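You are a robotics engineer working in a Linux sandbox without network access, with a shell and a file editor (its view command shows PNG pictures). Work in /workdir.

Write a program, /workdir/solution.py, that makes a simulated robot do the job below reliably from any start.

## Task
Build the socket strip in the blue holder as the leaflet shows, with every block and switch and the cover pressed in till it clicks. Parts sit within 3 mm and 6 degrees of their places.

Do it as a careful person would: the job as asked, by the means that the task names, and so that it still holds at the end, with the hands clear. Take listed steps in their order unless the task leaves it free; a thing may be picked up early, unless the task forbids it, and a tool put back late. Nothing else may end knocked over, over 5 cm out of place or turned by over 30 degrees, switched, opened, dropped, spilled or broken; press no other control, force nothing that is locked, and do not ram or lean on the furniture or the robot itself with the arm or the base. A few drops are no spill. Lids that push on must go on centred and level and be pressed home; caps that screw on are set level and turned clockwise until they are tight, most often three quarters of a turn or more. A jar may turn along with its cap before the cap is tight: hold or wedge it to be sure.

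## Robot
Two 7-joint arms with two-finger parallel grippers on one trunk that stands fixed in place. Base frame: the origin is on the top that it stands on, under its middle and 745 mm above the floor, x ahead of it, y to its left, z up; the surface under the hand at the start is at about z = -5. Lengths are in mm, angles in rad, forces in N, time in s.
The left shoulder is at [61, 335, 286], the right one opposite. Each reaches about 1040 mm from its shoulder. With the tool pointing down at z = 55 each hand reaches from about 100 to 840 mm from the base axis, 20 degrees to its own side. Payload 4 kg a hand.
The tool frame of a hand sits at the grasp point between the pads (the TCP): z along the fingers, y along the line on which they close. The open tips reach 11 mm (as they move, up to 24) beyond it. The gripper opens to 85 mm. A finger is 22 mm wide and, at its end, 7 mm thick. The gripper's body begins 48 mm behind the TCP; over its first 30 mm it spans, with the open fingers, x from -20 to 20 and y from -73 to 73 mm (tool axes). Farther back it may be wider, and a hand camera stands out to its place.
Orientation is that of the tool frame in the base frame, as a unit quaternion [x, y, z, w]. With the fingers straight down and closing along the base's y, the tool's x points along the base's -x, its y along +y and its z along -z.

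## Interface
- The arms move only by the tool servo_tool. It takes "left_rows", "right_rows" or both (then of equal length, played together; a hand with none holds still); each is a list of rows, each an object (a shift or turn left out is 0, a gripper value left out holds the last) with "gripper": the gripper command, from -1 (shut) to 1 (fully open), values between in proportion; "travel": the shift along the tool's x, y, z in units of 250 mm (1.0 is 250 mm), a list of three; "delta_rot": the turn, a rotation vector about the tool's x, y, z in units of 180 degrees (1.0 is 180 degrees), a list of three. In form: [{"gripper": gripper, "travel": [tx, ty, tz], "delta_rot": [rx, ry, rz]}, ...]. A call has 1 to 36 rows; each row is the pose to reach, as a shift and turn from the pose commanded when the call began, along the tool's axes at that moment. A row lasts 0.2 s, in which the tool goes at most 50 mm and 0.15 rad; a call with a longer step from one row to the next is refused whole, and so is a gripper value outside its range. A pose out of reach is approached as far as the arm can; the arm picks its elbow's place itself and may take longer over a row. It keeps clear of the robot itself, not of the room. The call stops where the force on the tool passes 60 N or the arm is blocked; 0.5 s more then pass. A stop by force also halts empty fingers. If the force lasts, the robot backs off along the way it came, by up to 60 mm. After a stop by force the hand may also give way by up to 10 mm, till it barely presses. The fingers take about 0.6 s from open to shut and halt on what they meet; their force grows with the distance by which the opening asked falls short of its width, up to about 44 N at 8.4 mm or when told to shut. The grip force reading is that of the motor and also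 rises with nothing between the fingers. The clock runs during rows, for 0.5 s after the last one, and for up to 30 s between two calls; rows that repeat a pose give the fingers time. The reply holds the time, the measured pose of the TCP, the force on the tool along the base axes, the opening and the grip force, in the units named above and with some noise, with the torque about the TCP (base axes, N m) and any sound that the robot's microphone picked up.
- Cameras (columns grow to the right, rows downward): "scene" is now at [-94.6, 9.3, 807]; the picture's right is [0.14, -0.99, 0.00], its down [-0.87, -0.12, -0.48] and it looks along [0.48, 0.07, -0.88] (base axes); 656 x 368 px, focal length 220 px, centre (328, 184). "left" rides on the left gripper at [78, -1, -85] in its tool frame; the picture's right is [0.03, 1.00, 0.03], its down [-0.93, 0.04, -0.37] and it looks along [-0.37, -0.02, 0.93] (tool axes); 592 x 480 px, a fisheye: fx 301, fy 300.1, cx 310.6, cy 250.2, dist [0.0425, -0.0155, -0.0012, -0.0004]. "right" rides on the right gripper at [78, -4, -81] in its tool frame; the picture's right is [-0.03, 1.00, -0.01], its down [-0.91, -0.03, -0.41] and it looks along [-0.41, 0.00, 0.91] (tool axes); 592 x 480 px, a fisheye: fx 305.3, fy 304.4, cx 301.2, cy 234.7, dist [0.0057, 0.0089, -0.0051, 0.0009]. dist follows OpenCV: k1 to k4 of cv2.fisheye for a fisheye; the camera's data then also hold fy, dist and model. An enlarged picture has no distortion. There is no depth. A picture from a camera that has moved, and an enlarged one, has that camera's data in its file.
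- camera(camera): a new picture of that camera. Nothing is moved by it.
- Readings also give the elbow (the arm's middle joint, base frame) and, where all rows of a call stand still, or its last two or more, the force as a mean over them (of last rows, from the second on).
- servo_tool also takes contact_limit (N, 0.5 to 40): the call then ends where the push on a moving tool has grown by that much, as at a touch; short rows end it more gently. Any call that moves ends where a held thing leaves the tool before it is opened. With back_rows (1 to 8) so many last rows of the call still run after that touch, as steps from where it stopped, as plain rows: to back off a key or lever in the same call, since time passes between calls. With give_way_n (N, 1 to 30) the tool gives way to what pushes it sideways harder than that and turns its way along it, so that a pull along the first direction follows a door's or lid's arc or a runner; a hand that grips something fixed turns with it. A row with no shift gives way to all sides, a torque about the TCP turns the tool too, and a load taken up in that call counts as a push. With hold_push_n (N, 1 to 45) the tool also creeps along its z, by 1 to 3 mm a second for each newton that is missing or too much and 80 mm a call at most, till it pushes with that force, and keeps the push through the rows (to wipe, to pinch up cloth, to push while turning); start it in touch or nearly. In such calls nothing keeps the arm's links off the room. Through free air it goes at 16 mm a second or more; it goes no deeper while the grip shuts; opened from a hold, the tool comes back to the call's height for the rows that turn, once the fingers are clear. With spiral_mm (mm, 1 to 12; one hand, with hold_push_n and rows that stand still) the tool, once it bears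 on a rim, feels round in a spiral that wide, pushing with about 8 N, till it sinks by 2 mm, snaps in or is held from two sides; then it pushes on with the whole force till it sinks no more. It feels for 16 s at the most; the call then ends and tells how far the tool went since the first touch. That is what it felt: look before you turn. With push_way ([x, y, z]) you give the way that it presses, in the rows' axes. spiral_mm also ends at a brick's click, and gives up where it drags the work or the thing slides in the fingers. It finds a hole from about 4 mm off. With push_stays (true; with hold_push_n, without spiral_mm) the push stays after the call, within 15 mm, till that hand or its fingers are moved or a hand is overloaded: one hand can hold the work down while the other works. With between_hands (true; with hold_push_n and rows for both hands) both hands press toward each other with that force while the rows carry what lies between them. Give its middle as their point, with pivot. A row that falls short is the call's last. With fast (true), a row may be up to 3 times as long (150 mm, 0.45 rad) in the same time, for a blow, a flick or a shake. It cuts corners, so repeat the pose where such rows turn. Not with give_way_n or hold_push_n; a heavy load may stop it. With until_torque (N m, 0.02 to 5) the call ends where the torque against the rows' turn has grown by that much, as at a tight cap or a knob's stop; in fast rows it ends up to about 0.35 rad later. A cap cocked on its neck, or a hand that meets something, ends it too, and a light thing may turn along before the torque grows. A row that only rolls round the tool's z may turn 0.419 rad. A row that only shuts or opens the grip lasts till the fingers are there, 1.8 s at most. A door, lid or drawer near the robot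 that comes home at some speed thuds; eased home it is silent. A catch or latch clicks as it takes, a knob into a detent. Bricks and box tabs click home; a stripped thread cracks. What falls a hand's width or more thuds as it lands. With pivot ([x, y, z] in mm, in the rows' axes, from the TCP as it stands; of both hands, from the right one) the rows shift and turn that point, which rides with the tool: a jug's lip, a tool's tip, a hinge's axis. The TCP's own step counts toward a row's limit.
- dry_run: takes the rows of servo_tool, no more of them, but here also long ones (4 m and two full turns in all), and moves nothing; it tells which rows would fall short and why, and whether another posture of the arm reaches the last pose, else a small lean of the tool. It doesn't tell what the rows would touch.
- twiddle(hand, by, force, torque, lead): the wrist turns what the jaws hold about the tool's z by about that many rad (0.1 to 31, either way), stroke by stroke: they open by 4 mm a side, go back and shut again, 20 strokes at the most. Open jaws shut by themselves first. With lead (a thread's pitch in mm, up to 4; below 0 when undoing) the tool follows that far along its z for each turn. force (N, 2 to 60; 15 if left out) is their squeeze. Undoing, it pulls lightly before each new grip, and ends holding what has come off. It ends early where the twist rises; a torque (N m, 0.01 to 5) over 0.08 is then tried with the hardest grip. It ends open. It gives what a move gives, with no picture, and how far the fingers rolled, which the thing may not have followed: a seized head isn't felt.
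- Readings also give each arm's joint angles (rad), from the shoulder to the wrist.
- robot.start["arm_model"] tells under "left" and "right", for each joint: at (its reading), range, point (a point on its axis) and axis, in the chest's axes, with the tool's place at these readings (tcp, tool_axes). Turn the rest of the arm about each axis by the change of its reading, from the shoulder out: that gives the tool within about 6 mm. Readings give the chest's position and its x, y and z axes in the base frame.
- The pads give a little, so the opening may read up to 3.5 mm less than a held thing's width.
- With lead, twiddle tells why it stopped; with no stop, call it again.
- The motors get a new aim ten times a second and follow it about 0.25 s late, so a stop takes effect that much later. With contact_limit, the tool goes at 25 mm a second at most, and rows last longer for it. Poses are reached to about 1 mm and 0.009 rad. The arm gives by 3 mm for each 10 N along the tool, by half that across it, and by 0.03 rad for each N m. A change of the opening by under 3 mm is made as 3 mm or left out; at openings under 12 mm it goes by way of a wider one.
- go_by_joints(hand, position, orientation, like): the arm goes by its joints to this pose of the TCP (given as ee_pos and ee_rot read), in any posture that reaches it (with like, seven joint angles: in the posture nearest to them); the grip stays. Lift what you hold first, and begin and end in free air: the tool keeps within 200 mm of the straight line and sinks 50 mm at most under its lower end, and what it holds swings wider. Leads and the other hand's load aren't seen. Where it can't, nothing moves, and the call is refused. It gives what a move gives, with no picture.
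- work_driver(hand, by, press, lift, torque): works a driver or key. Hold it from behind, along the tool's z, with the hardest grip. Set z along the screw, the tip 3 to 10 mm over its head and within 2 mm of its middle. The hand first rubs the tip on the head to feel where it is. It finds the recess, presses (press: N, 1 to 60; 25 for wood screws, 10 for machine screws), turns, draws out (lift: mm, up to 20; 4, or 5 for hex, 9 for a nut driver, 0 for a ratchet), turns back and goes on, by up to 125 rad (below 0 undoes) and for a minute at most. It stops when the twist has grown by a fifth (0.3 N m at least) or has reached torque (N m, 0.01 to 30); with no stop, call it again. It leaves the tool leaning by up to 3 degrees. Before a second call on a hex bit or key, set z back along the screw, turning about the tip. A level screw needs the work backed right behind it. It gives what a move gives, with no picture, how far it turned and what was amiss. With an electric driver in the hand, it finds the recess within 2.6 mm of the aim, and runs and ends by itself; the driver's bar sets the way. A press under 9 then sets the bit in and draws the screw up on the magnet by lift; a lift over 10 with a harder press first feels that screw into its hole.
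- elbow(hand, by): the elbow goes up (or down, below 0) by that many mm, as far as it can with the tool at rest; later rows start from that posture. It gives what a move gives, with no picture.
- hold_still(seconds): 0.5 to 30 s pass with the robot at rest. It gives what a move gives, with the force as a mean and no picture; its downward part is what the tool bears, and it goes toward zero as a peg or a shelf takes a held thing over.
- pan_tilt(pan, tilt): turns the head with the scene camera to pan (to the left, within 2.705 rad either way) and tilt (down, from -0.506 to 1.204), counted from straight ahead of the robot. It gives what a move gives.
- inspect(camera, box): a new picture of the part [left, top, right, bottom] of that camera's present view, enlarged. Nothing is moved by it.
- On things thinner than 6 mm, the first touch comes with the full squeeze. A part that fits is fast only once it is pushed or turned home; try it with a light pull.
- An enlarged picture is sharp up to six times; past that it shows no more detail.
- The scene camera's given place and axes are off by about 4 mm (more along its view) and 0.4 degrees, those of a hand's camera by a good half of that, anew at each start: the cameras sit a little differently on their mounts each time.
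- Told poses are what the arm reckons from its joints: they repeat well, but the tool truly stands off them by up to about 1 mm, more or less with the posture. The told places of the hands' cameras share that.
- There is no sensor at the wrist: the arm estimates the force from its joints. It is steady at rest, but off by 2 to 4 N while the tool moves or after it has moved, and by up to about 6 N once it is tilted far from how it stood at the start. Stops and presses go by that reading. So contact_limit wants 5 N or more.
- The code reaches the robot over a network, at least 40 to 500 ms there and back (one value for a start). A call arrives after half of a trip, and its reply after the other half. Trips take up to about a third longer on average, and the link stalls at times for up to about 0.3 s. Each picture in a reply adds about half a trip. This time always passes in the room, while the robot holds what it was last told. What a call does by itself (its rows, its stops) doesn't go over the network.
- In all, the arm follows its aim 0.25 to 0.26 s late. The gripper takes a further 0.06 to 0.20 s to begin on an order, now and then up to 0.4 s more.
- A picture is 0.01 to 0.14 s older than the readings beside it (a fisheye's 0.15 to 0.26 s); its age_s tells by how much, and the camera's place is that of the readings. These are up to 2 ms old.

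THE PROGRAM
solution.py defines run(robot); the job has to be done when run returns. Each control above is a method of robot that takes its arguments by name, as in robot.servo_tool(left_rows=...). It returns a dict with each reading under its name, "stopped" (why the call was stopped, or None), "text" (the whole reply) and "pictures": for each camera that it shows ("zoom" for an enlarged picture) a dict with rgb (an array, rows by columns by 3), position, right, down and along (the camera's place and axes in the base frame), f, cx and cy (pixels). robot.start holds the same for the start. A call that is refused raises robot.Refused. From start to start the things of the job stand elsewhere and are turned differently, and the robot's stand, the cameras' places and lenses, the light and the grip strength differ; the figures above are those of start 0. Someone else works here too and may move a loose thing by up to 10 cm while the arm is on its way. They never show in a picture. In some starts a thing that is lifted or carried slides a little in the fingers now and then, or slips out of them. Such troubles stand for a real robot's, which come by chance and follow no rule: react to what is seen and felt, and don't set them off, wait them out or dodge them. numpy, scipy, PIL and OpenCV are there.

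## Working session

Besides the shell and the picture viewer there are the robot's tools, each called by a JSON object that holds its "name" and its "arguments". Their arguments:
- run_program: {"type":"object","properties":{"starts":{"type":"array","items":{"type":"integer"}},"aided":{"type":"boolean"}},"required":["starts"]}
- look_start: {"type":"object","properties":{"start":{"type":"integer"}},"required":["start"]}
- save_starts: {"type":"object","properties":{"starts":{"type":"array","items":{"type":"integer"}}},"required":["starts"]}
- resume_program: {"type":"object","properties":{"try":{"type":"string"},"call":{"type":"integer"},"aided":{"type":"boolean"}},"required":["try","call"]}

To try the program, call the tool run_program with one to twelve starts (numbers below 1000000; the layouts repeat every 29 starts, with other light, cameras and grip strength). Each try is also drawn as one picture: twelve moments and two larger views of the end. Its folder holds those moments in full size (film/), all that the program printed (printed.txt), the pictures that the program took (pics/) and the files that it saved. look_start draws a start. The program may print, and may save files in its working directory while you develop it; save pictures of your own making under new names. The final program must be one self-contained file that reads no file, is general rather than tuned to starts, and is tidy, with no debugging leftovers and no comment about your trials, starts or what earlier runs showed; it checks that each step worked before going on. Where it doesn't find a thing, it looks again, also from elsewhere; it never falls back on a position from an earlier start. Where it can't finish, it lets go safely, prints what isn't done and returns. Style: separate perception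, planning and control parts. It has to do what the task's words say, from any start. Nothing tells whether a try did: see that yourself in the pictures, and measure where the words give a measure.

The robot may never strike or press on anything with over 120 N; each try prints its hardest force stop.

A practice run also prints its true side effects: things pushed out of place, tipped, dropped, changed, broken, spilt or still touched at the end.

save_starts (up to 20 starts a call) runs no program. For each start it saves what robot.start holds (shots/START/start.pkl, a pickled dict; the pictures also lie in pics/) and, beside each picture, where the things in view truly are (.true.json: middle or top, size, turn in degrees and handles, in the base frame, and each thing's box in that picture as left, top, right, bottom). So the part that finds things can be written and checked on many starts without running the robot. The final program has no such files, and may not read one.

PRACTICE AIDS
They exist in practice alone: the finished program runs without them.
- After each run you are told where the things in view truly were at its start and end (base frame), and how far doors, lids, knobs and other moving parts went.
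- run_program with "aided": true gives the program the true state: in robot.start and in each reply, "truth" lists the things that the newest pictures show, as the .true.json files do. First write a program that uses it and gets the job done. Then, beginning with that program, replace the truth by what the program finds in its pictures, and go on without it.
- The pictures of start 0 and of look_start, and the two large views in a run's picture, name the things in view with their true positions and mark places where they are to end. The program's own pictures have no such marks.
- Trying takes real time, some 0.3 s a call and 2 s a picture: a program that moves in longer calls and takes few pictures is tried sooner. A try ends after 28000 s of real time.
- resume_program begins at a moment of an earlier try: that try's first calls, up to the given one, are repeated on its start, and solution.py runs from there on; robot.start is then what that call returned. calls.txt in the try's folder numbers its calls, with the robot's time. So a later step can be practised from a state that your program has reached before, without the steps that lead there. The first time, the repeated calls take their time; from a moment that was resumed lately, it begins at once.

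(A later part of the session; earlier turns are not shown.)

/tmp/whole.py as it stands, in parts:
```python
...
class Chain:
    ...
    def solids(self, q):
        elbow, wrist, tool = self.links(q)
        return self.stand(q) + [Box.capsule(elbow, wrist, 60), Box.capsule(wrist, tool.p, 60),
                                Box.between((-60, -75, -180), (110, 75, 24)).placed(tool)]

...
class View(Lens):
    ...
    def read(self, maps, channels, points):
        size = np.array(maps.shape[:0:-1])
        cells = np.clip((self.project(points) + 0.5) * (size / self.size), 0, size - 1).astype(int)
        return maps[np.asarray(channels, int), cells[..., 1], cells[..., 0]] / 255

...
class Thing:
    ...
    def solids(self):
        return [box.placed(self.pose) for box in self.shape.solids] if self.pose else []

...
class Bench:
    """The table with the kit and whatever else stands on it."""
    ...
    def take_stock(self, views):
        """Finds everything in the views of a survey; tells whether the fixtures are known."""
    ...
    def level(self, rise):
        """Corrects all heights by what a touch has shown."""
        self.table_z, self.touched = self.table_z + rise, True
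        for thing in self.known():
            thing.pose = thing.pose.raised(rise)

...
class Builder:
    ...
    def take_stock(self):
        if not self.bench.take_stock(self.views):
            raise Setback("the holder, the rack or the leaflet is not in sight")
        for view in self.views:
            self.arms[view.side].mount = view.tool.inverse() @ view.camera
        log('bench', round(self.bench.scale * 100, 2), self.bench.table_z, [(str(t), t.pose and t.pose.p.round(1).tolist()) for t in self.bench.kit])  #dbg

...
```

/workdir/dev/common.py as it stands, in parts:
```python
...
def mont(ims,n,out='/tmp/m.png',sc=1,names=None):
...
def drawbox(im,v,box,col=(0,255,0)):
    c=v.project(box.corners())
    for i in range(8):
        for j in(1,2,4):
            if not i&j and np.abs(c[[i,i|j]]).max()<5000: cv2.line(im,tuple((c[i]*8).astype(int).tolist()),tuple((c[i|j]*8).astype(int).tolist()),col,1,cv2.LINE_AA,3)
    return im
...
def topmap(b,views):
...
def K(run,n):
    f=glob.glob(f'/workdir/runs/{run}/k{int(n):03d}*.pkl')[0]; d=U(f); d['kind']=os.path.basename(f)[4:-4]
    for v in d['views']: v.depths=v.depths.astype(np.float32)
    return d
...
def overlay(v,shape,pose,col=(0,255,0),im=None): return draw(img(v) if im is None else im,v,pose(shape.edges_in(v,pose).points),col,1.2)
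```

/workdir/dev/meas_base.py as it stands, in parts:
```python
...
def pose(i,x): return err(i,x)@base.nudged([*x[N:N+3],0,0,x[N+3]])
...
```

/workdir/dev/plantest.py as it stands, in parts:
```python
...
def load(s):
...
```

```bash
cd /workdir && cat src/40_bench.py
```

```text
# ======================================================================
# Perception: what is where on the bench
# ======================================================================

BUILD_ORDER = ("rail", "mains", "fuse", "breaker", "lamp", "outlet", "switch", "charger", "cover")
SEARCH_RADIUS = 100.0


class Thing:
    """Something on the bench; its pose is None while it is not known where it is.

    A part of the strip also has a seat, its pose in the base's frame, which it first enters and then is pressed into.
    A stray part has fallen, and may lie at any angle."""

    def __init__(self, kind, shape, colour=None):
        self.kind, self.shape, self.colour = kind, shape, colour
        self.seat, self.seated = None, False
        self.lose(Pose((*(TABLE_LOW + TABLE_HIGH) / 2, 0), turn(EZ * QUARTER)))

    def lose(self, last_pose):
        """Forgets how the thing lies; leads are the spots round which to search for it, the likeliest first."""
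        self.pose, self.last_pose = None, last_pose
        self.examined = self.entered = self.stray = False
        steps = sorted(product(range(-2, 3), repeat=2), key=np.linalg.norm)[:-4]
        self.leads = list(last_pose.p[:2] + 1.5 * SEARCH_RADIUS * np.array(steps))

    def update(self, pose, seen):
        if seen:
            self.pose = pose
        elif self.pose:
            self.lose(self.pose)

    def __str__(self):
        return f"{self.colour} {self.kind}" if self.colour else self.kind

    def solids(self):
        return [box.placed(self.pose) for box in self.shape.solids] if self.pose else []

    def hides_its_top(self):
        """Whether this is a lying block of which it is not yet known which end is the top."""
        return not (self.examined or self.stray) and self.pose.R[2, 2] < 0.7

    def overlaps(self, other, pose):
        """Whether another thing in that pose would take the same room as this one."""
        points = other.shape.body.grown(-4).placed(pose).surface(8)
        return any(box.distance(points).min() < 0 for box in self.solids())


class Bench:
    """The table with the kit and whatever else stands on it."""

    def __init__(self):
        self.scale, self.table_z, self.clutter = 1.0, NOMINAL_TABLE_Z, Clutter()
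        self.base, self.rack = Thing("base", base_shape()), Thing("rack", rack_shape())
        self.leaflet, self.cover = Thing("leaflet", leaflet_shape()), Thing("cover", cover_shape())
        self.rails = [Thing("rail", rail_shape()) for _ in range(2)]
        self.blocks = [Thing(kind, block_shape(kind, None)) for kind in POCKETS if kind != "switch"]
        self.blocks += [Thing("switch", block_shape("switch", colour), colour) for colour in SWITCH_COLOURS]
        self.parts = [*self.rails, *self.blocks, self.cover]
        self.kit = [self.base, self.rack, *self.parts]
        self.order, self.in_doubt, self.touched = [], True, False

    def known(self):
        return [thing for thing in self.kit if thing.pose]

    def solids(self, but=()):
        return [box for thing in (self.leaflet, *self.kit) if thing not in but for box in thing.solids()]

    def assembly(self):
        """The shape of the base with what has been built into it."""
        return assembly_shape([(self.base.shape, Pose())] + [(part.shape, part.seat) for part in self.parts if part.seated])

    def rescale(self, scale):
        self.scale = scale
        for thing in self.kit:
            thing.shape = thing.shape.at_scale(scale)

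    def assign_seats(self, colours):
        """Gives each part its seat and its turn, with the switches in this order."""
        free, colours = list(self.parts), iter(colours)
        seats = [("rail", (0, y, FLOOR_Z + RAIL_HALF[2])) for y in (-SLOT_Y, SLOT_Y)]
        seats += [(kind, (x, 0, FLOOR_Z + BLOCK_TOP)) for kind, x in zip(POCKETS, pocket_middles())]
        seats += [("cover", (0, 0, LIP_Z + COVER_HALF[2]))]
        for kind, place in sorted(seats, key=lambda seat: BUILD_ORDER.index(seat[0])):
            name = f"{next(colours)} switch" if kind == "switch" else kind
            part = free.pop([str(part) for part in free].index(name))
            part.seat = Pose(np.multiply(place, self.scale))
            self.order.append(part)

    def take_stock(self, views):
        """Finds everything in the views of a survey; tells whether the fixtures are known."""
        if len(views) < 4 or not (self.base.pose or self.find_fixtures(views)):
            return False
        for view in views:
            view.block(self.leaflet.solids())
        self.find_parts(views)
        if not self.order:
            self.adjust(views, [thing for thing in self.known() if thing not in self.rails], (4, 3, 2, 1.5, 1))
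            self.find_rails(views)
        self.map_clutter(views)
        self.in_doubt = False
        return True

    def map_clutter(self, views):
        columns = [box for side in SIDES for box in Chain(side).column]
        self.clutter.map(views, [*self.solids(), *MAST, *columns], self.table_z)

    def find_fixtures(self, views):
        """Finds the base, the rack and the leaflet, and with them the kit's scale; tells whether it did."""
        score, base, scale = rough_base(views)
        self.rescale(scale)
        fits = [(score, base), find_flat(views, self.rack.shape, self.table_z + self.rack.shape.half[2]),
                find_leaflet(views, base, self.table_z)]
        if min(score for score, _ in fits) > LEAST_LIKENESS:
            self.base.pose, self.rack.pose, self.leaflet.pose = (pose for _, pose in fits)
            self.adjust(views, [self.base, self.rack], (8, 6, 4, 3, 2, 1.5))
        return self.base.pose is not None

    def adjust(self, views, things, reaches):
        """Fits the things, the kit's scale, the table's height and the tilt of each camera all together."""
        pairs = [(view, k) for view in views for k, thing in enumerate(things)
                 if len(thing.shape.edges_in(view, thing.pose)) > 20]
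        spread = [0 if self.touched else 8, 0.03] + [0.005, 0.005, 0.001] * 2
        spread += [value for thing in things for value in (8, 8, 8 / thing.shape.half.max())]

        def error(view, x):
            return np.r_[0, 0, 0, x[2:5] if view.side == "left" else x[5:8]]

        def posed(k, x):
            (*shift, yaw), pose = x[8:].reshape(-1, 3)[k], things[k].pose
            return pose.turned(EZ * yaw).moved([*shift, x[0] + x[1] * (pose.p[2] - self.table_z)])

        def model(i, x):
            view, k = pairs[i]
            return things[k].shape.edges_in(view, posed(k, x)), posed(k, x)

        def place(i, x, points):
            view, k = pairs[i]
            return as_seen(view.tool, error(view, x), posed(k, x)(points * (1 + x[1])))

        x, _ = fit_edges([view for view, _ in pairs], model, place, spread, reaches)
        for view in views:
            view.camera = view.tool.nudged(error(view, x)) @ view.tool.inverse() @ view.camera
        for k, thing in enumerate(things):
            thing.pose = posed(k, x)
        self.table_z += x[0]
        self.rescale(self.scale * (1 + x[1]))

    def level(self, rise):
        """Corrects all heights by what a touch has shown."""
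        self.table_z, self.touched = self.table_z + rise, True
        for thing in self.known():
            thing.pose = thing.pose.raised(rise)

    def find_parts(self, views):
        """Checks that the loose parts are where they were, and searches for the others."""
        for part in (*self.blocks, self.cover):
            if part.pose and not (part.entered or part.stray):
                score, pose = best_fit(views, part.shape, [part.pose], (4, 3, 2, 1.5))
                part.update(pose, score > GOOD_LIKENESS and pose.gap(part.pose)[0] < 5)
        places = table_places(4, self.table_z)
        islands, sightings = island_map(views, places), []
        lost = [part for part in self.blocks if not part.pose]
        for part in {str(part): part for part in lost}.values():
            fits = block_sightings(views, part.shape, part.colour or KEY_PAINTS[part.kind], places, islands)
            sightings += [(*fit, twin) for fit in fits for twin in lost if str(twin) == str(part)]
        if not self.cover.pose:
            sightings.append((*find_flat(views, self.cover.shape, self.table_z + self.cover.shape.half[2]), self.cover))
        for score, pose, part in sorted(sightings, key=lambda sighting: -sighting[0]):
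            if score > LEAST_LIKENESS and not part.pose and not any(other.overlaps(part, pose) for other in self.kit):
                part.pose = pose

    def find_rails(self, views):
        for rail, y in zip(self.rails, (RACK_SLOT_Y, -RACK_SLOT_Y)):
            slot = self.rack.pose @ Pose(np.array([0, y, RACK_RAIL_Z]) * self.scale)
            rail.update(slot, outline_match(sharpest(views, slot.p, 5), rail.shape, slot) > LEAST_LIKENESS)

    def find_stray(self, part, views, spot):
        """Searches close views round a spot for a part that may lie on or against other things."""
        solids, thinnest = self.solids(), part.shape.half.min()
        views = [view.behind(box.grown(-2) for box in solids) for view in views]
        heights = self.table_z + np.arange(2, 60, 5)
        places = grid(*[np.arange(v - SEARCH_RADIUS, v + SEARCH_RADIUS, 4) for v in spot[:2]], heights).reshape(-1, 3)
        gaps = np.min([places[:, 2] - self.table_z, *(box.distance(places) for box in solids)], 0)
        places = places[(gaps > max(-2, thinnest - 12)) & (gaps < thinnest + 16)]
        score, pose = stray_sighting(views, part.shape, part.last_pose, places, self.table_z)
        log('stray', part, len(views), score, pose and pose.p, pose and pose.R[2])  #dbg
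        if score > GOOD_LIKENESS and all(pose.gap(other.pose)[0] > min(thinnest, 6) for other in self.known()):
            part.pose, part.stray = pose, True
            part.entered = self.has_entered(part)

    def has_entered(self, part):
        """Whether a part stands upright with its whole foot in its seat."""
        offset = (self.base.pose @ part.seat).inverse() @ part.pose
        foot = np.sort(self.base.pose.local(part.shape.body.placed(part.pose).corners())[:, 2])[:4]
        askew = min(abs(offset.R[0, 0]), offset.R[2, 2]) < np.cos(0.2)
        return not askew and np.abs(offset.p[:2]).max() < 4 and foot.max() < RIM_Z * self.scale

    def confirm(self, part, views):
        """Refines the pose of a part from close views; tells whether it is still there."""
        views, pose = [view.behind(self.solids(but=[part])) for view in views], part.pose
        keep('confirm', views, (str(part), pose, self.scale, part.entered, self.rack.pose))  #dbg
        if part.stray:
            pose = fit_free(views, part.shape, pose, CLOSE_REACHES[2:])
        elif part in self.blocks:
            pose = sort_out_faces(views, part.shape, pose, 0.2 if part.examined else 0.0)
            top = part.shape.marks[part.shape.marks.points[:, 2] > 3]
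            part.examined |= mark_evidence(views, part.shape, pose, top) > 0.2
        else:
            pose = fit_level(views, part.shape, pose, CLOSE_REACHES[2 * (part in self.rails):])[0]
        score = outline_match(views, part.shape, pose)
        log('confirm', part, len(views), score, pose.p - part.pose.p, np.degrees(pose.gap(part.pose)[1]), part.examined, 'at', pose.p)  #dbg
        part.update(pose, score > LEAST_LIKENESS)
        return bool(part.pose)

    def confirm_base(self, views, blockers):
        """Refines the pose of the base from close views; tells whether they show it."""
        views, shape = [view.behind(blockers) for view in views], self.assembly()
        keep('base', views, (shape, self.base.pose))  #dbg
        pose, share = fit_pose(views, shape, self.base.pose, (2, 2, 0, 0, 0, 0.003), CLOSE_REACHES[1:])
        log('base', len(views), share, pose.p - self.base.pose.p, np.degrees(heading(pose.R[:, 0])), 'at', pose.p)  #dbg
        if share > 0.25:
            self.base.pose = pose
        return share > 0.25


def read_leaflet(view, leaflet):
    """The order of the switches' colours in the leaflet's view from above, or None if it is unclear."""
    channels = np.array([list(PAINTS).index(colour) for colour in SWITCH_COLOURS])
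    shifts, patch = grid((-4, 0, 4), range(-12, 13), [0]).reshape(-1, 3), grid((-2, 0, 2), (-1, 1), [0]).reshape(-1, 3)
    points = leaflet(shifts[:, None, None] + np.array(LEAFLET_SWITCH_SPOTS)[:, None] + patch)
    shares = np.array([view.read(view.paints, channel, points).mean(-1) for channel in channels])
    scores = {order: shares[order, :, range(4)].mean(0).max() for order in permutations(range(4))}
    best, second = sorted(scores, key=scores.get, reverse=True)[:2]
    log('leaflet',best,scores[best],scores[second])  #dbg
    return [SWITCH_COLOURS[k] for k in best] if scores[best] > max(0.5, scores[second] + 0.15) else None
```

```bash
cd /workdir && cat src/55_plan.py
```

```text
# ======================================================================
# Planning: grasps and carries
# ======================================================================

BACK_WALL = Box.between((730, -2000, -100), (900, 2000, 1500))
BEHIND_MAST = Box.between((-900, -15, -100), (-30, 15, 1500))
LEAST_ENTRY = 3.3
PRESS_LEANS = (0, 7, -7, 14, -14, 20, -20, 27, -27)
ENTRY_DEPTHS = {"rail": 10.0, "cover": 8.0}
CARRY_COST, CHANGE_OF_HANDS_COST, AVERSION = 30.0, 12.0, 20.0
MOST_STATES = 600

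# Where the camera stands for a survey, where it looks and how the hand is turned; an idle arm waits at its last.
SURVEY_HEIGHT = 430.0
STATIONS = {"right": [((330, -60), (350, -110), 70), ((220, -130), (180, -70), -70),
                      ((320, -380), (330, -300), -70), ((300, -600), (280, -420), 0)],
            "left": [((340, 130), (370, 130), -70), ((220, 130), (190, 80), 70), ((330, 400), (350, 380), 70),
                     ((340, 400), (290, 420), -60), ((240, 620), (240, 480), 0)]}

# How far the middle of the fingertips goes past a part's face, by what share of a leaning pad's dip less, and the cost.
BITES = ((12.0, 0.0, 0), (6.5, 0.5, 5), (4.0, 0.8, 12))


class Grasp:
    """A way for one hand to hold a part; hold is the tool's pose in the part's frame.

    A tight grasp opens the fingers less and lets them brush past other things."""

    def __init__(self, side, hold, width, cost=0.0, tight=False):
        self.side, self.hold, self.width, self.cost = side, hold, width, cost
        self.opening, self.least_gap = (width + 5, 0.05) if tight else (max(width + 10, 13), 1.5)


class Visit:
    """A hand coming down to a part's pose with a grasp, from the posture q above it."""

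    def __init__(self, grasp, pose, q, into_seat=False):
        self.grasp, self.pose, self.q, self.into_seat = grasp, pose, q, into_seat

    def room(self, space, tool, least):
        """The clearance of the hand, open and shut, on its way down to a tool pose; -1 if under least."""
        gap = space.descent(tool, np.sign(self.q[5]), self.grasp.opening, least)
        return gap if gap < 0 else min(gap, space.descent(tool, np.sign(self.q[5]), self.grasp.width, least))


def grasps_of(shape, tight):
    """Grasps across each axis of a box-like part, from all round, that leave room for the table."""
    corners = np.concatenate([box.corners() for box in shape.solids])
    middle, half = (corners.max(0) + corners.min(0)) / 2, shape.half
    angles = np.radians(np.add.outer((0, 90, 180, 270), (0, 10, 20, 27, 40, 50, 63, 70, 80)).ravel())
    bites = BITES if tight else BITES[:-1]
    for axis, sign, angle, (depth, share, cost), offset in product(range(3), (1, -1), angles, bites, shape.offsets()):
        closing, width = np.eye(3)[axis] * sign, np.ptp(corners[:, axis])
        approach = turn(np.eye(3)[axis] * angle)[:, axis - 1]
        corner = PAD_HALF_WIDTH * np.sqrt(np.maximum(1 - approach ** 2, 0))
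        depths = np.minimum(depth - share * corner, 2 * half - 2.3 - corner)
        tips = np.where((np.abs(approach) > 0.4) & (half < 40), np.sign(approach) * (depths - half), offset * EX)
        tips[axis] = middle[axis]
        if width < FULL_OPENING - 10:
            hold = Pose(tips - approach * tip_reach(width), np.array([np.cross(closing, approach), closing, approach]).T)
            cost += (1, 0, 10)[axis] + (offset / 12) ** 2
            yield from (Grasp(side, hold, width, cost, tight) for side in SIDES)


def lean_of(tool):
    """The angle in degrees between the fingers and straight down."""
    return np.degrees(np.arccos(np.clip(-tool.R[2, 2], -1, 1)))


def effort(start, goal):
    return 2.0 * np.abs(goal - start).max() + stride(start, goal) / 600


def entry_height(part, scale):
    """How far above its seat a part is when its foot is level with the rim of the base."""
    return RIM_Z * scale + part.shape.half[2] - part.seat.p[2]


class Planner:
    """Chooses hands, grasps and postures from the arms' present postures and what is on the bench."""

    def __init__(self, bench, arms):
        self.bench, self.arms = bench, arms
        self.waiting = {side: self.station(side, *STATIONS[side][-1]) for side in SIDES}
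        self.shunned = []

    def station(self, side, eye, target, yaw):
        arm = self.arms[side]
        return arm.chain.posture(viewpoint(arm.mount, np.array([*eye, SURVEY_HEIGHT]), (*target, 0), np.radians(yaw)), 1)

    def other(self, side):
        return self.arms[SIDES[side == "left"]]

    def is_waiting(self, arm):
        return arm.tool.gap(arm.chain.tool(self.waiting[arm.side]))[0] < 10

    def space(self, side, but=(), other_q=None):
        """The room for one arm, with the other one waiting unless its posture is given."""
        other = self.other(side)
        solids = other.chain.solids(self.waiting[other.side] if other_q is None else other_q)
        solids += [box.grown((2, 2, 0)) for part in self.bench.blocks if part.seated and part not in but
                   for box in part.solids()]
        return Space(self.arms[side].chain, [*solids, *MAST, BEHIND_MAST, BACK_WALL, *self.bench.solids(but)],
                     self.bench.clutter, self.bench.table_z)

    def postures(self, side, tool, after=None):
        """The postures that reach a tool pose, each with the cost of getting there now or after a visit."""
        if after and after.grasp.side == side:
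            start, cost = after.q, 0.0
        else:
            start, cost = self.arms[side].q, CHANGE_OF_HANDS_COST * bool(after or not self.is_waiting(self.other(side)))
        found = (self.arms[side].chain.posture(tool, bend) for bend in (1, -1))
        return [(cost + effort(start, q) + self.aversion(side, q), q) for q in found if q is not None and abs(q[5]) > 0.25]

    def shun(self, side, q):
        """Makes a posture dearer, so that another try goes about it in another way."""
        self.shunned.append((side, q))

    def aversion(self, side, q):
        return sum(AVERSION for whose, bad in self.shunned if whose == side and np.abs(q - bad).max() < 0.12)

    def rests(self, part, space):
        """Poses in which a block can be set down on a free spot, near its way to the base."""
        if part not in self.bench.blocks:
            return []
        spots, goal = self.bench.clutter.spots, (self.bench.base.pose @ part.seat).p
        room = np.minimum(space.gaps(spots + 8 * EZ), space.gaps(spots + 60 * EZ))
        detour = np.linalg.norm(spots - part.pose.p, axis=1) + np.linalg.norm(spots - goal, axis=1)
        merit, chosen = np.minimum(room, 80) - 0.06 * detour, []
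        for spot in spots[room > 38][np.argsort(-merit[room > 38])]:
            if len(chosen) < 10 and all(np.linalg.norm(spot - other) > 90 for other in chosen):
                chosen.append(spot)
        faces = [Pose(R=self.bench.base.pose.R @ turn(axis * QUARTER)) for axis in (0 * EX, EX, -EX, EY, -EY)]
        return [rest for face in faces for spot in chosen
                for rest in yaws(45, rest=face.moved(spot).raised(np.abs(face.R[2]) @ part.shape.half))]

    def hazard(self, space, part, visit):
        """The cost of a visit's lack of room; infinite if the hand does not fit."""
        tool, least = visit.pose @ visit.grasp.hold, visit.grasp.least_gap
        if visit.into_seat:
            tool, least = tool.raised(entry_height(part, self.bench.scale) - LEAST_ENTRY), least / 2
        gap = visit.room(space, tool, least)
        return np.inf if gap < least else max(0.0, 7 - gap) * (0.5 if visit.into_seat else 2)

    def visits(self, grasp, pose, after, into_seat=False):
        """The visits that a grasp allows to a pose, each with its cost."""
        _, slant, down = pose.R[2] @ grasp.hold.R
        if abs(slant) < 0.65 and down < (-0.85 if into_seat else -0.4):
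            tool = overhead(pose @ grasp.hold, self.bench.table_z)
            cost = (lean_of(tool) / 10) ** 2 * (5 if into_seat else 0.2 if down < -0.6 else 0.8)
            for travel, q in self.postures(grasp.side, tool, after):
                yield cost + (CARRY_COST + grasp.cost) / 2 + travel, Visit(grasp, pose, q, into_seat)

    def route(self, part, tight):
        """The cheapest chain of visits, taking and leaving by turns, that brings a part into its seat.

        A stray block is first set down on the table, where it can be told which end is its top."""
        spaces = {side: self.space(side, [part]) for side in SIDES}
        grasps, rests = list(grasps_of(part.shape, tight)), self.rests(part, spaces["left"])
        seats, last_costs = yaws(180, rest=self.bench.base.pose @ part.seat)[part.kind == "cover":], {}
        for grasp, seat in product(grasps, seats):
            for cost, visit in self.visits(grasp, seat, None, True):
                cost += self.hazard(spaces[grasp.side], part, visit)
                if cost < last_costs.get(grasp, np.inf):
                    last_costs[grasp] = cost

        def may_finish(chain):
            return chain[-1].grasp in last_costs and not (len(chain) == 1 and part.stray and rests)

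        def next_visits(chain):
            last = chain[-1] if chain else None
            if len(chain) % 2:
                options = [(last.grasp, pose) for pose in rests + seats * may_finish(chain)]
            else:
                options = [(grasp, last.pose if last else part.pose) for grasp in grasps]
            return [step for grasp, pose in options for step in self.visits(grasp, pose, last, pose in seats)]

        def still_to_pay(chain):
            last = chain[-1]
            if last.into_seat or len(chain) % 2 and may_finish(chain):
                return 0.0 if last.into_seat else last_costs[last.grasp]
            if len(chain) % 2:
                carries = 1 + np.searchsorted((66, 156), lean_of(last.grasp.hold))
            else:
                carries = 1.5 - round(last.pose.R[2, 2])
            return min(last_costs.values()) + 1.7 * CARRY_COST * carries

        order, done = count(), set()
        queue = [(0.0, next(order), 0.0, [], True)]
        while last_costs and queue and len(done) < MOST_STATES:
            _, _, cost, chain, checked = heappop(queue)
            state = chain and (chain[-1].grasp if len(chain) % 2 else chain[-1].pose) or None
            if state in done:
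                continue
            if not checked:
                steps = [(self.hazard(spaces[chain[-1].grasp.side], part, chain[-1]), chain)]
            elif chain and chain[-1].into_seat:
                log('route',part,cost,len(done),[(v.grasp.side[0],round(lean_of(v.pose@v.grasp.hold)),round(v.grasp.width),int(v.grasp.cost),*v.pose.p[:2].round().astype(int).tolist()) for v in chain])  #dbg
                return chain
            else:
                done.add(state)
                steps = [(extra, chain + [visit]) for extra, visit in next_visits(chain)]
            for extra, longer in steps:
                if extra < np.inf:
                    heappush(queue, (cost + extra + still_to_pay(longer), next(order), cost + extra, longer, not checked))
        return None

    def lowest(self, grasp, tool, heights):
        """The first of some heights over a tool pose at which the fingers have room to let go, or None."""
        space = self.space(grasp.side)
        fingers = np.concatenate([box.surface(3) for opening in (grasp.width, grasp.opening)
                                  for box in finger_boxes(opening)[:4]])
        for height in heights:
            points = tool.raised(height)(fingers)
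            if space.room(as_balls(points, 0)) > -1 and points[:, 2].min() > self.bench.table_z:
                return height
        return None

    def aside(self, visit):
        """A tool pose beside that of a visit, from which the camera sees past what the hand holds."""
        space = self.space(visit.grasp.side)
        tool = space.chain.tool(visit.q)
        poses = [tool.moved(tool.R[:, 1] * shift) for shift in (60, -60, 45, -45, 30, -30)]
        return next((pose for pose in poses if space.descent(pose, np.sign(visit.q[5]), FULL_OPENING, 8) > 0), tool)

    def press(self, thing, pose):
        """The visit that presses on a thing with the fingertips, or None; on wide things they straddle the pockets.

        An arm that reaches far gives too much for a firm press."""
        spaces, options = {side: self.space(side, self.bench.kit) for side in SIDES}, []
        top = max(box.corners()[:, 2].max() for box in thing.shape.solids)
        width = 40 * self.bench.scale if thing in (self.bench.base, self.bench.cover) else 0.0
        rests = yaws(90 if thing in self.bench.blocks else 180)
        for side, rest, lean, offset in product(SIDES, rests, PRESS_LEANS, thing.shape.offsets()):
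            R = rest.R @ turn(EY * np.radians(lean)) @ FINGERS_DOWN
            lowest = EZ * tip_reach(width) - EX * PAD_HALF_WIDTH * np.sign(lean and R[2, 0])
            grasp = Grasp(side, Pose(EX * offset + EZ * top - R @ lowest, R), width)
            reach = np.linalg.norm((pose.p - self.arms[side].chain.shoulder)[:2])
            strain = (lean / 10) ** 2 * 8 + (offset / 6) ** 2 + max(0.0, reach - 420) / 4
            options += [(cost + strain, Visit(grasp, pose, q))
                        for cost, q in self.postures(side, overhead(pose @ grasp.hold, self.bench.table_z))]
        for _, visit in sorted(options, key=lambda option: option[0]):
            if spaces[visit.grasp.side].descent(pose @ visit.grasp.hold, np.sign(visit.q[5]), width, 2.0) > 0:
                log('press', visit.grasp.side, lean_of(visit.grasp.hold), visit.grasp.hold(FINGERTIPS))  #dbg
                return visit
        return None

    def outlook(self, point, sights):
        """Side and posture from which a camera sees a point from one of some offsets, or None."""
        options = []
        for side, sight, yaw in product(SIDES, sights, np.radians(range(0, 360, 45))):
            tool = viewpoint(self.arms[side].mount, point + sight, point, yaw)
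            options += [(cost + lean_of(tool) / 20, side, q, sight) for cost, q in self.postures(side, tool)]
        for _, side, q, sight in sorted(options, key=lambda option: option[0]):
            space, ray = self.space(side), point + np.linspace(50 * unit(sight), sight, 30)
            stand = min(box.distance(ray).min() for box in self.arms[side].chain.stand(q))
            if min(stand, space.gaps(ray).min()) > 15 and space.clearance(q, FULL_OPENING) > 20:
                return side, q
        return None
```

View /workdir/runs/029_start63/film.png

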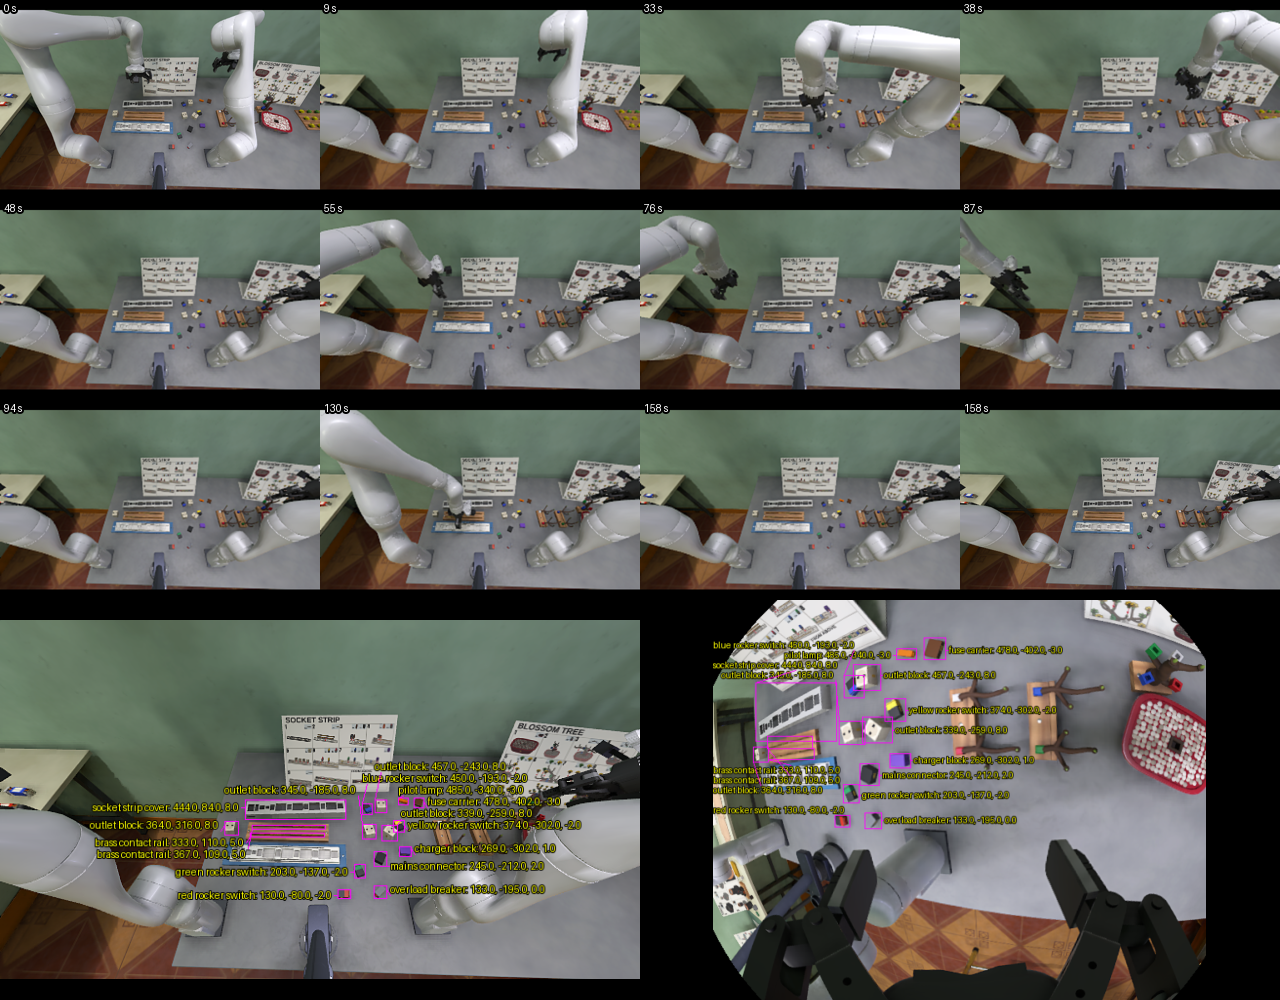

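```bash
cd /workdir && cat src/38_clutter.py; cat dev/mkbench.py; cat > /tmp/t63.py <<'E'
exec(open('/workdir/dev/common.py').read())
d=K('029_start63',1); V=d['views']; b=Bench(); print(b.take_stock(V)); print(b.leaflet.pose.p,b.leaflet.pose.R)
b.level(0.12); b.take_stock(V)
pickle.dump((b,V),open('/tmp/b63.pkl','wb'))
cv2.imwrite('/tmp/m.png',topmap(b,V)[...,::-1])
E
python /tmp/t63.py
```

```text
class Clutter:
    """The room taken by things that are not part of the kit. Till it is mapped, that is all the low air."""

    STEP, LOW, TALL = 6.0, 150.0, 275.0

    def __init__(self):
        self.gaps = self.origin = self.spots = None

    def distance(self, points):
        if self.gaps is None:
            return points[:, 2] - self.TALL
        return map_coordinates(self.gaps, (points - self.origin).T / self.STEP, order=1, cval=999.0)

    def map(self, views, known, table_z):
        """Takes as clutter what stands where the views should show either the table or a known box.

        Wide areas without table are tall things if they are pale, and else the room beyond its edge."""
        places = table_places(self.STEP, table_z, TABLE_LOW - 120, TABLE_HIGH + 60)
        heights = np.arange(0, self.TALL + 100, self.STEP)
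        solid = np.tile(heights < self.TALL, (*places.shape[:2], 1))
        witnesses, table = np.zeros(solid.shape, np.uint8), np.any([box.distance(places) < 30 for box in known], 0)
        views = [view.behind(known) for view in views]
        for view in views:
            for layer, height in zip(np.moveaxis(solid, 2, 0), heights):
                cells = places[layer] + height * EZ
                layer[layer] = ~view.shows(cells) | (view.read(view.bare, 0, cells) == 0)
            view.block(box.grown(7) for box in known)
            table |= view.shows(places) & (view.read(view.expanse(), 0, places) > 0)
        for view, (k, height) in product(views, enumerate(heights[heights < self.LOW])):
            witnesses[solid[..., k], k] += view.shows(places[solid[..., k]] + height * EZ)
        wide = cv2.morphologyEx(np.uint8(~table), cv2.MORPH_OPEN, disc(9))
        pale = cv2.blur(sum(paint_cover(views, list(PAINTS).index(paint), places) for paint in ("grey", "white")), (9, 9))
        tall = cv2.dilate(cv2.erode(wide * (pale > 0.4), disc(4)), disc(10))[..., None] > 0
        low = (witnesses > 1) & (tall | (cv2.dilate(wide, disc(3))[..., None] == 0))
        lumps, most = label(low, np.ones((3, 3, 3)), np.uint16)
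        standing = lumps[:, :, 0][cv2.erode(np.uint8(low[:, :, 0] & (places[..., 0] > 0)), disc(1)) > 0]
        self.spots = places[::3, ::3][((cv2.dilate(wide, disc(12)) == 0) & (places[..., 0] > 20))[::3, ::3]]
        self.gaps, self.origin = self.gaps_round((solid & tall) | np.isin(range(most + 1), standing)[lumps]), places[0, 0]

    def gaps_round(self, taken):
        """For each cell its distance to the nearest taken one."""
        levels, squares = np.arange(taken.shape[2], dtype=np.float32), np.full(taken.shape, 1e4, np.float32)
        for level, layer in zip(levels, np.moveaxis(taken, 2, 0)):
            across = np.minimum(cv2.distanceTransform(np.uint8(~layer), cv2.DIST_L2, cv2.DIST_MASK_PRECISE), 100)
            np.minimum(squares, across[..., None] ** 2 + (levels - level) ** 2, out=squares)
        return (np.sqrt(squares, out=squares) - 0.5) * self.STEP


exec(open('/workdir/dev/common.py').read())
def log(*a): pass
def f(s):
    views,tr=S(s); b=Bench(); t=time.time(); ok=b.take_stock(views); d=U(f'/workdir/data/s{s}.pkl')
    b.mounts={h:d['cal'][h][3] for h in SIDES}; b.views=None
    pickle.dump(b,open(f'/workdir/data/bench{s}.pkl','wb'))
    print(s,ok,round(time.time()-t),b.base.pose.p.round(),round(np.degrees(heading(b.base.pose.R[:,0]))),'rack',b.rack.pose.p.round(),'cover',b.cover.pose.p.round(),round(b.scale,3),[str(p) for p in b.parts if not p.pose],flush=True)
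    return topmap(b,views)
ss=[int(a) for a in sys.argv[1:]] or range(12)
mont(pmap(f,ss),3,sc=.75,names=ss)
True
[536.14 -80.49  -5.  ] [[ 0.5  -0.   -0.87]
 [ 0.    1.   -0.  ]
 [ 0.87  0.    0.5 ]]
```

View /tmp/m.png

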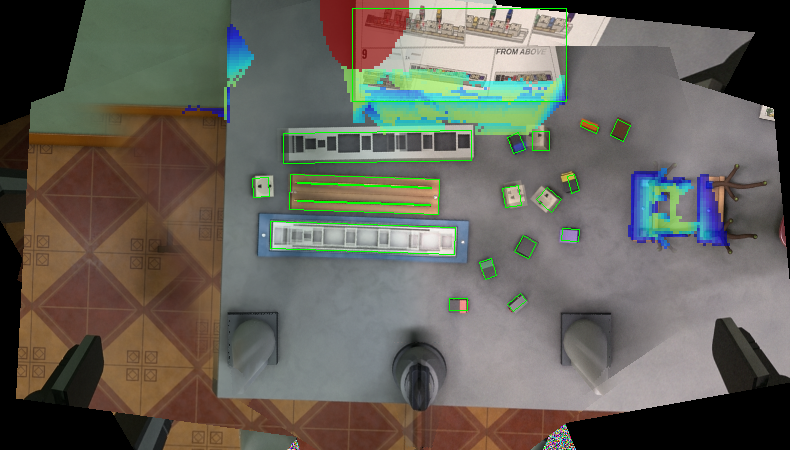

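```bash
cd /workdir && grep -n "def find_leaflet" -A22 src/35_search.py; grep -n "LEAFLET" src/20_kit.py; grep -n "def leaflet_shape" -A14 src/20_kit.py; cat > /tmp/t63b.py <<'E'
exec(open('/workdir/dev/common.py').read())
b,V=pickle.load(open('/tmp/b63.pkl','rb'))
ims=[]
for v in V:
    im=overlay(v,b.leaflet.shape,b.leaflet.pose)
    for bx in b.leaflet.solids(): drawbox(im,v,bx,(255,0,0))
    ims.append(im)
mont([ims[i] for i in (0,1,2,4)],2,sc=.9)
E
python /tmp/t63b.py
```

```text
143:def find_leaflet(views, base, table_z):
144-    """Likeness and pose of the leaflet that stands behind the base."""
145-    shape, rests = leaflet_shape(), yaws(3, 72, Pose().turned(EY * (LEAFLET_LEAN - QUARTER)))
146-    places = table_places(9, table_z, base.p + (120, -400, 0), base.p + (450, 400, 0)).reshape(-1, 3)
147-    return best_fit(views, shape, rough_poses(views, shape, rests, places, 6)[:6], (12, 8, 5, 3, 2))
148-
149-
150-def block_rests(shape):
151-    """Every way in which a block can rest on the table at the origin, in steps of 15 degrees."""
152-    faces = [(Pose(), 180), (Pose().turned(EY * QUARTER), 360), (Pose().turned(EX * QUARTER), 360)]
153-    if shape.half[0] == shape.half[1]:
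154-        faces.pop()
155-    return [rest for face, span in faces for rest in yaws(15, span, face.raised(np.abs(face.R[2]) @ shape.half))]
156-
157-
158-def bare_cover(views, places):
159-    """For each place on the table 1 where a view shows it bare, 0 where none does, a half where none shows it."""
160-    seen = np.array([view.shows(places) for view in views])
161-    bare = np.array([view.read(view.bare, 0, places) for view in views])
162-    return np.where(seen.any(0), (bare * seen).max(0), 0.5)
163-
164-
165-def standing_free(views, shape, pose):
21:LEAFLET_HALF_WIDTH, LEAFLET_HEIGHT, LEAFLET_LEAN = 213.5, 302.0, np.radians(30)
22:LEAFLET_SWITCH_SPOTS = [(45, y, 0) for y in (-95, -118, -141.5, -165)]
185:    w, h = LEAFLET_HALF_WIDTH, LEAFLET_HEIGHT
190:    prop = Box.between((0, -w, 0), (h * 0.85, w, 60)).placed(Pose().turned(-2 * LEAFLET_LEAN * EY, EX * h))
183:def leaflet_shape():
184-    """Origin in the middle of its foot, x up the sheet, z out of its face."""
185-    w, h = LEAFLET_HALF_WIDTH, LEAFLET_HEIGHT
186-    edges = [Edges.rectangle((h / 2, 0, 0), (h / 2, w), 6)]
187-    edges += [Edges.line((x, -w + 9, 0), (x, w - 9, 0), 12) for x in (7, 95, 183.5, 272)]
188-    edges += [Edges.line((95, y, 0), (272, y, 0), 8) for y in (-204.5, -102, 0, 102, 204.5)]
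189-    edges += [Edges.line((7, y, 0), (95, y, 0), 8) for y in (-204.5, -51, 102, 204.5)]
190-    prop = Box.between((0, -w, 0), (h * 0.85, w, 60)).placed(Pose().turned(-2 * LEAFLET_LEAN * EY, EX * h))
191-    dabs = [(point, EZ, "grey") for point in grid((15, 80, 170), np.linspace(-195, 195, 8), [0]).reshape(-1, 3)]
192-    return Shape([Box.between((0, -w, -40), (h, w, 0)), prop], edges, dabs)
193-
194-
```

View /tmp/m.png

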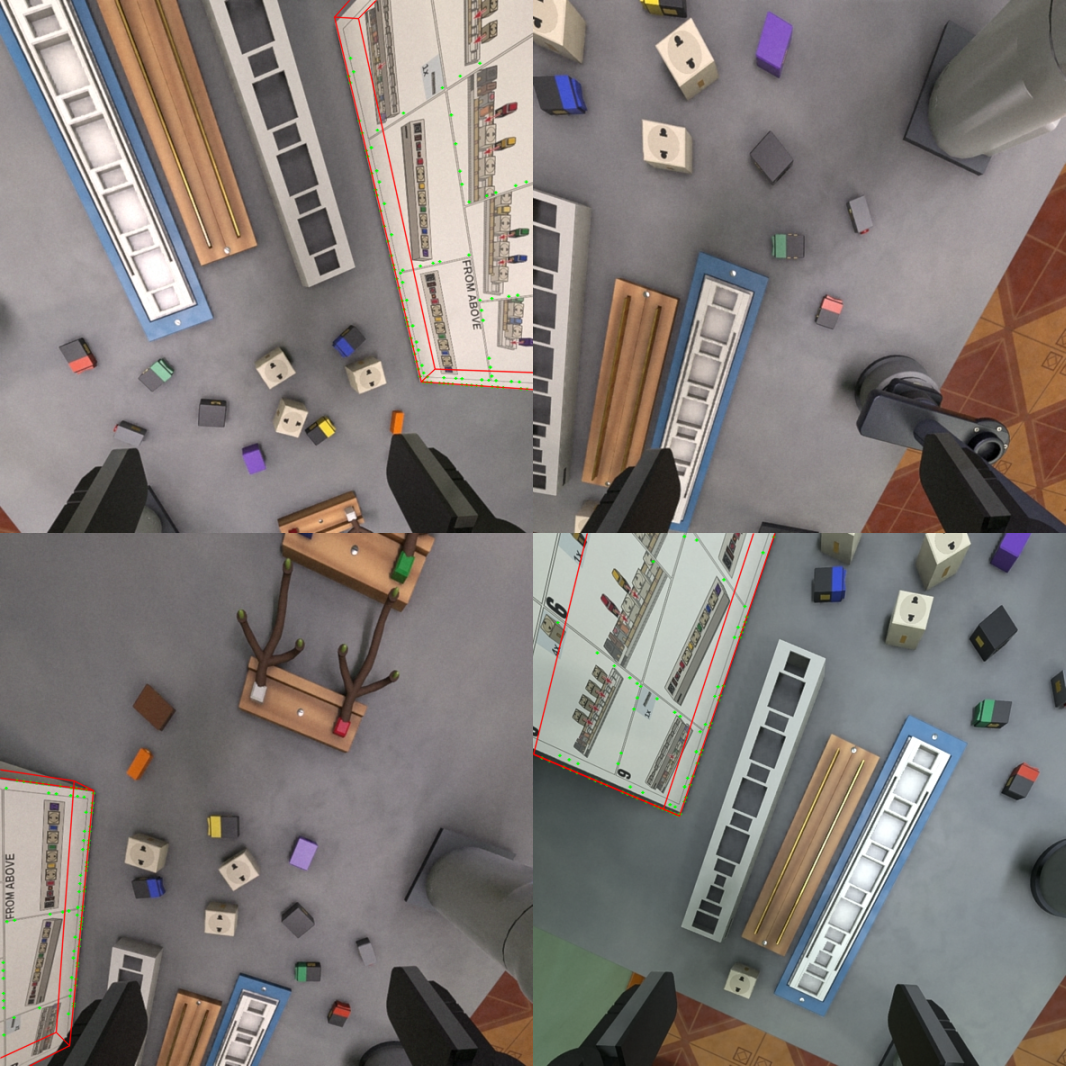

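```bash
cd /workdir && sed -n 1,135p src/30_vision.py
```

```text
# ======================================================================
# Perception: pictures and edge fitting
# ======================================================================

DIRECTIONS = 8
CLOSE_REACHES = (5, 3.5, 2.5, 1.5, 1, 0.6)


class Lens:
    """A camera (x right, y down, z along) with the optics of a picture."""

    def __init__(self, picture, camera):
        self.camera = camera
        self.f = np.array([picture["f"], picture.get("fy", picture["f"])], float)
        self.centre = np.array([picture["cx"], picture["cy"]], float) - 0.5
        self.dist = picture.get("dist") if picture.get("model") == "fisheye" else None
        self.size = np.array(np.shape(picture["rgb"])[1::-1])

    @staticmethod
    def told_pose(picture):
        u, _, vt = np.linalg.svd(np.array([picture[k] for k in ("right", "down", "along")]).T)
        return Pose(picture["position"], u @ vt)

    def project(self, points):
        local = self.camera.local(points)
        if self.dist is None:
            return local[..., :2] / np.maximum(local[..., 2:], 1.0) * self.f + self.centre
        radius = np.linalg.norm(local[..., :2], axis=-1, keepdims=True) + 1e-9
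        angle = np.arctan2(radius, local[..., 2:])
        bent = angle * (1 + sum(k * np.minimum(angle, 1.3) ** (2 * i + 2) for i, k in enumerate(self.dist)))
        return local[..., :2] / radius * bent * self.f + self.centre

    def within(self, pixels, border):
        return ((pixels >= border) & (pixels <= self.size - 1 - border)).all(-1)

    def density(self, point):
        """Pixels to a millimetre at this point."""
        return self.f[0] / max(self.camera.local(point)[2], 1.0)


class View(Lens):
    """An undistorted picture from a hand's camera, with the depths at which known boxes block it."""

    def __init__(self, picture, side, tool, mount):
        super().__init__(picture, tool @ mount)
        self.side, self.tool = side, tool
        self.rgb = np.asarray(picture["rgb"], np.uint8)
        self.depths = np.full(self.size[::-1] // 2 + 1, np.inf, np.float32)
        self.softened = {}

    def block(self, boxes):
        for box in boxes:
            corners = box.corners()
            if self.camera.local(corners)[:, 2].max() < 1:
                continue
            cells = np.clip(self.project(corners) / 2, 0, self.size // 2).astype(int)
            (left, top), (right, bottom) = cells.min(0), cells.max(0) + 1
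            rays = (grid(range(left, right), range(top, bottom), [0.5])[:, :, 0] * 2 - [*self.centre, 0]) / [*self.f, 1]
            patch = self.depths[top:bottom, left:right]
            np.minimum(patch, box.entry(self.camera.p, rays @ self.camera.R.T).T, out=patch)
        return self

    def behind(self, boxes):
        """A copy of the view that is also blocked by these boxes."""
        view = copy(self)
        view.depths = self.depths.copy()
        return view.block(boxes)

    def shows(self, points, border=2):
        pixels, depths = self.project(points), (points - self.camera.p) @ self.camera.R[:, 2]
        u, v = np.moveaxis(np.clip(pixels / 2 + 0.5, 0, self.size // 2).astype(int), -1, 0)
        return self.within(pixels, border) & (depths < self.depths[v, u])

    def sample(self, pixels):
        """The colours at a two-dimensional array of pixels."""
        return np.float32(cv2.remap(self.rgb, np.float32(pixels), None, cv2.INTER_LINEAR, borderMode=cv2.BORDER_REPLICATE))

    def tones(self):
        """Hue, saturation and brightness, with the table's grey nearby taken as neutral and as brightness 1."""
        rgb = cv2.GaussianBlur(np.float32(self.rgb), (0, 0), 0.7) + 1
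        few = rgb[::4, ::4]
        lit, grey = few.max(-1) > 0.3 * np.percentile(few, 90), np.ones(3)
        for tolerance in (0.25, 0.12, 0.1):
            tint = 1 - (few / grey).min(-1) / (few / grey).max(-1)
            neutral = lit & (tint <= max(tolerance, np.percentile(tint[lit], 10)))
            grey = np.median(few[neutral], 0)
        level, light = (few / grey).mean(-1), 1.0
        for tolerance in (0.45, 0.25):
            weight = 1.0 * (neutral & (np.abs(np.log(level / light)) < tolerance))
            light = (cv2.GaussianBlur(level * weight, (0, 0), 12) + 0.02) / (cv2.GaussianBlur(weight, (0, 0), 12) + 0.02)
        balanced = rgb / grey / cv2.resize(light, self.size)[..., None]
        return cv2.split(cv2.cvtColor(balanced.astype(np.float32), cv2.COLOR_RGB2HSV))

    @cached_property
    def bare(self):
        """A stack of one map that is 255 where the bare table shows."""
        _, saturation, brightness = self.tones()
        fine, coarse = (cv2.GaussianBlur(brightness, (0, 0), sigma) for sigma in (1, 3))
        plain = (cv2.GaussianBlur(saturation, (0, 0), 1) < 0.15) & (fine > 0.5) & (fine < 1.35)
        plain &= np.abs(fine - coarse) < 0.05
        return cv2.morphologyEx(plain * np.uint8(255), cv2.MORPH_OPEN, disc(3))[None]

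    def expanse(self):
        """Like bare, but only its largest patch, which leaves out the blank faces of large things."""
        unblocked = cv2.resize(np.isinf(self.depths).astype(np.uint8), self.size)
        labels = cv2.connectedComponents(self.bare[0] * unblocked)[1]
        return (labels == np.bincount(labels.ravel(), minlength=2)[1:].argmax() + 1)[None] * np.uint8(255)

    @cached_property
    def paints(self):
        """For each paint a map of how much each pixel looks like it, from 0 to 255."""
        hue, saturation, brightness = self.tones()
        maps = []
        for middle, tolerance, dull, vivid, dark, light in PAINTS.values():
            excess = [(np.abs((hue - middle + 180) % 360 - 180) - tolerance) / 10,
                      (dull - saturation) / (0.6 * dull + 0.01), (saturation - vivid) / 0.12,
                      (dark - brightness) / 0.3, (brightness - light) / 0.3]
            maps.append(np.uint8(255 * np.prod([np.clip(1 - e, 0, 1) for e in excess], 0)))
        return np.array(maps)

    def slopes(self):
        """For each direction a map of how clearly an edge faces that way, from 0 to 255."""
        smooth = cv2.GaussianBlur(np.log(np.float32(self.rgb) + 40), (0, 0), 1.0)
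        dx, dy = (cv2.Sobel(smooth, -1, *order, scale=0.125) for order in ((1, 0), (0, 1)))
        xx, xy, yy = (dx * dx).sum(-1), (dx * dy).sum(-1), (dy * dy).sum(-1)
        for angle in np.float32(np.arange(DIRECTIONS) * np.pi / DIRECTIONS):
            across = xx * np.cos(angle) ** 2 + xy * np.sin(2 * angle) + yy * np.sin(angle) ** 2
            yield np.uint8(255 * (across / (xx + yy + 0.01 ** 2)) ** 4)

    def evidence(self, slack):
        """Paint and edge maps in one stack of half the size, softened so that they forgive a miss by slack pixels."""
        slack = max(1, int(round(slack)))
        if slack not in self.softened:
            maps = [*self.paints, *(cv2.dilate(slope, disc((slack + 1) // 2)) for slope in self.slopes())]
            self.softened = {slack: np.array([cv2.resize(cv2.GaussianBlur(m, (0, 0), 0.5 * slack), self.size // 2)
```

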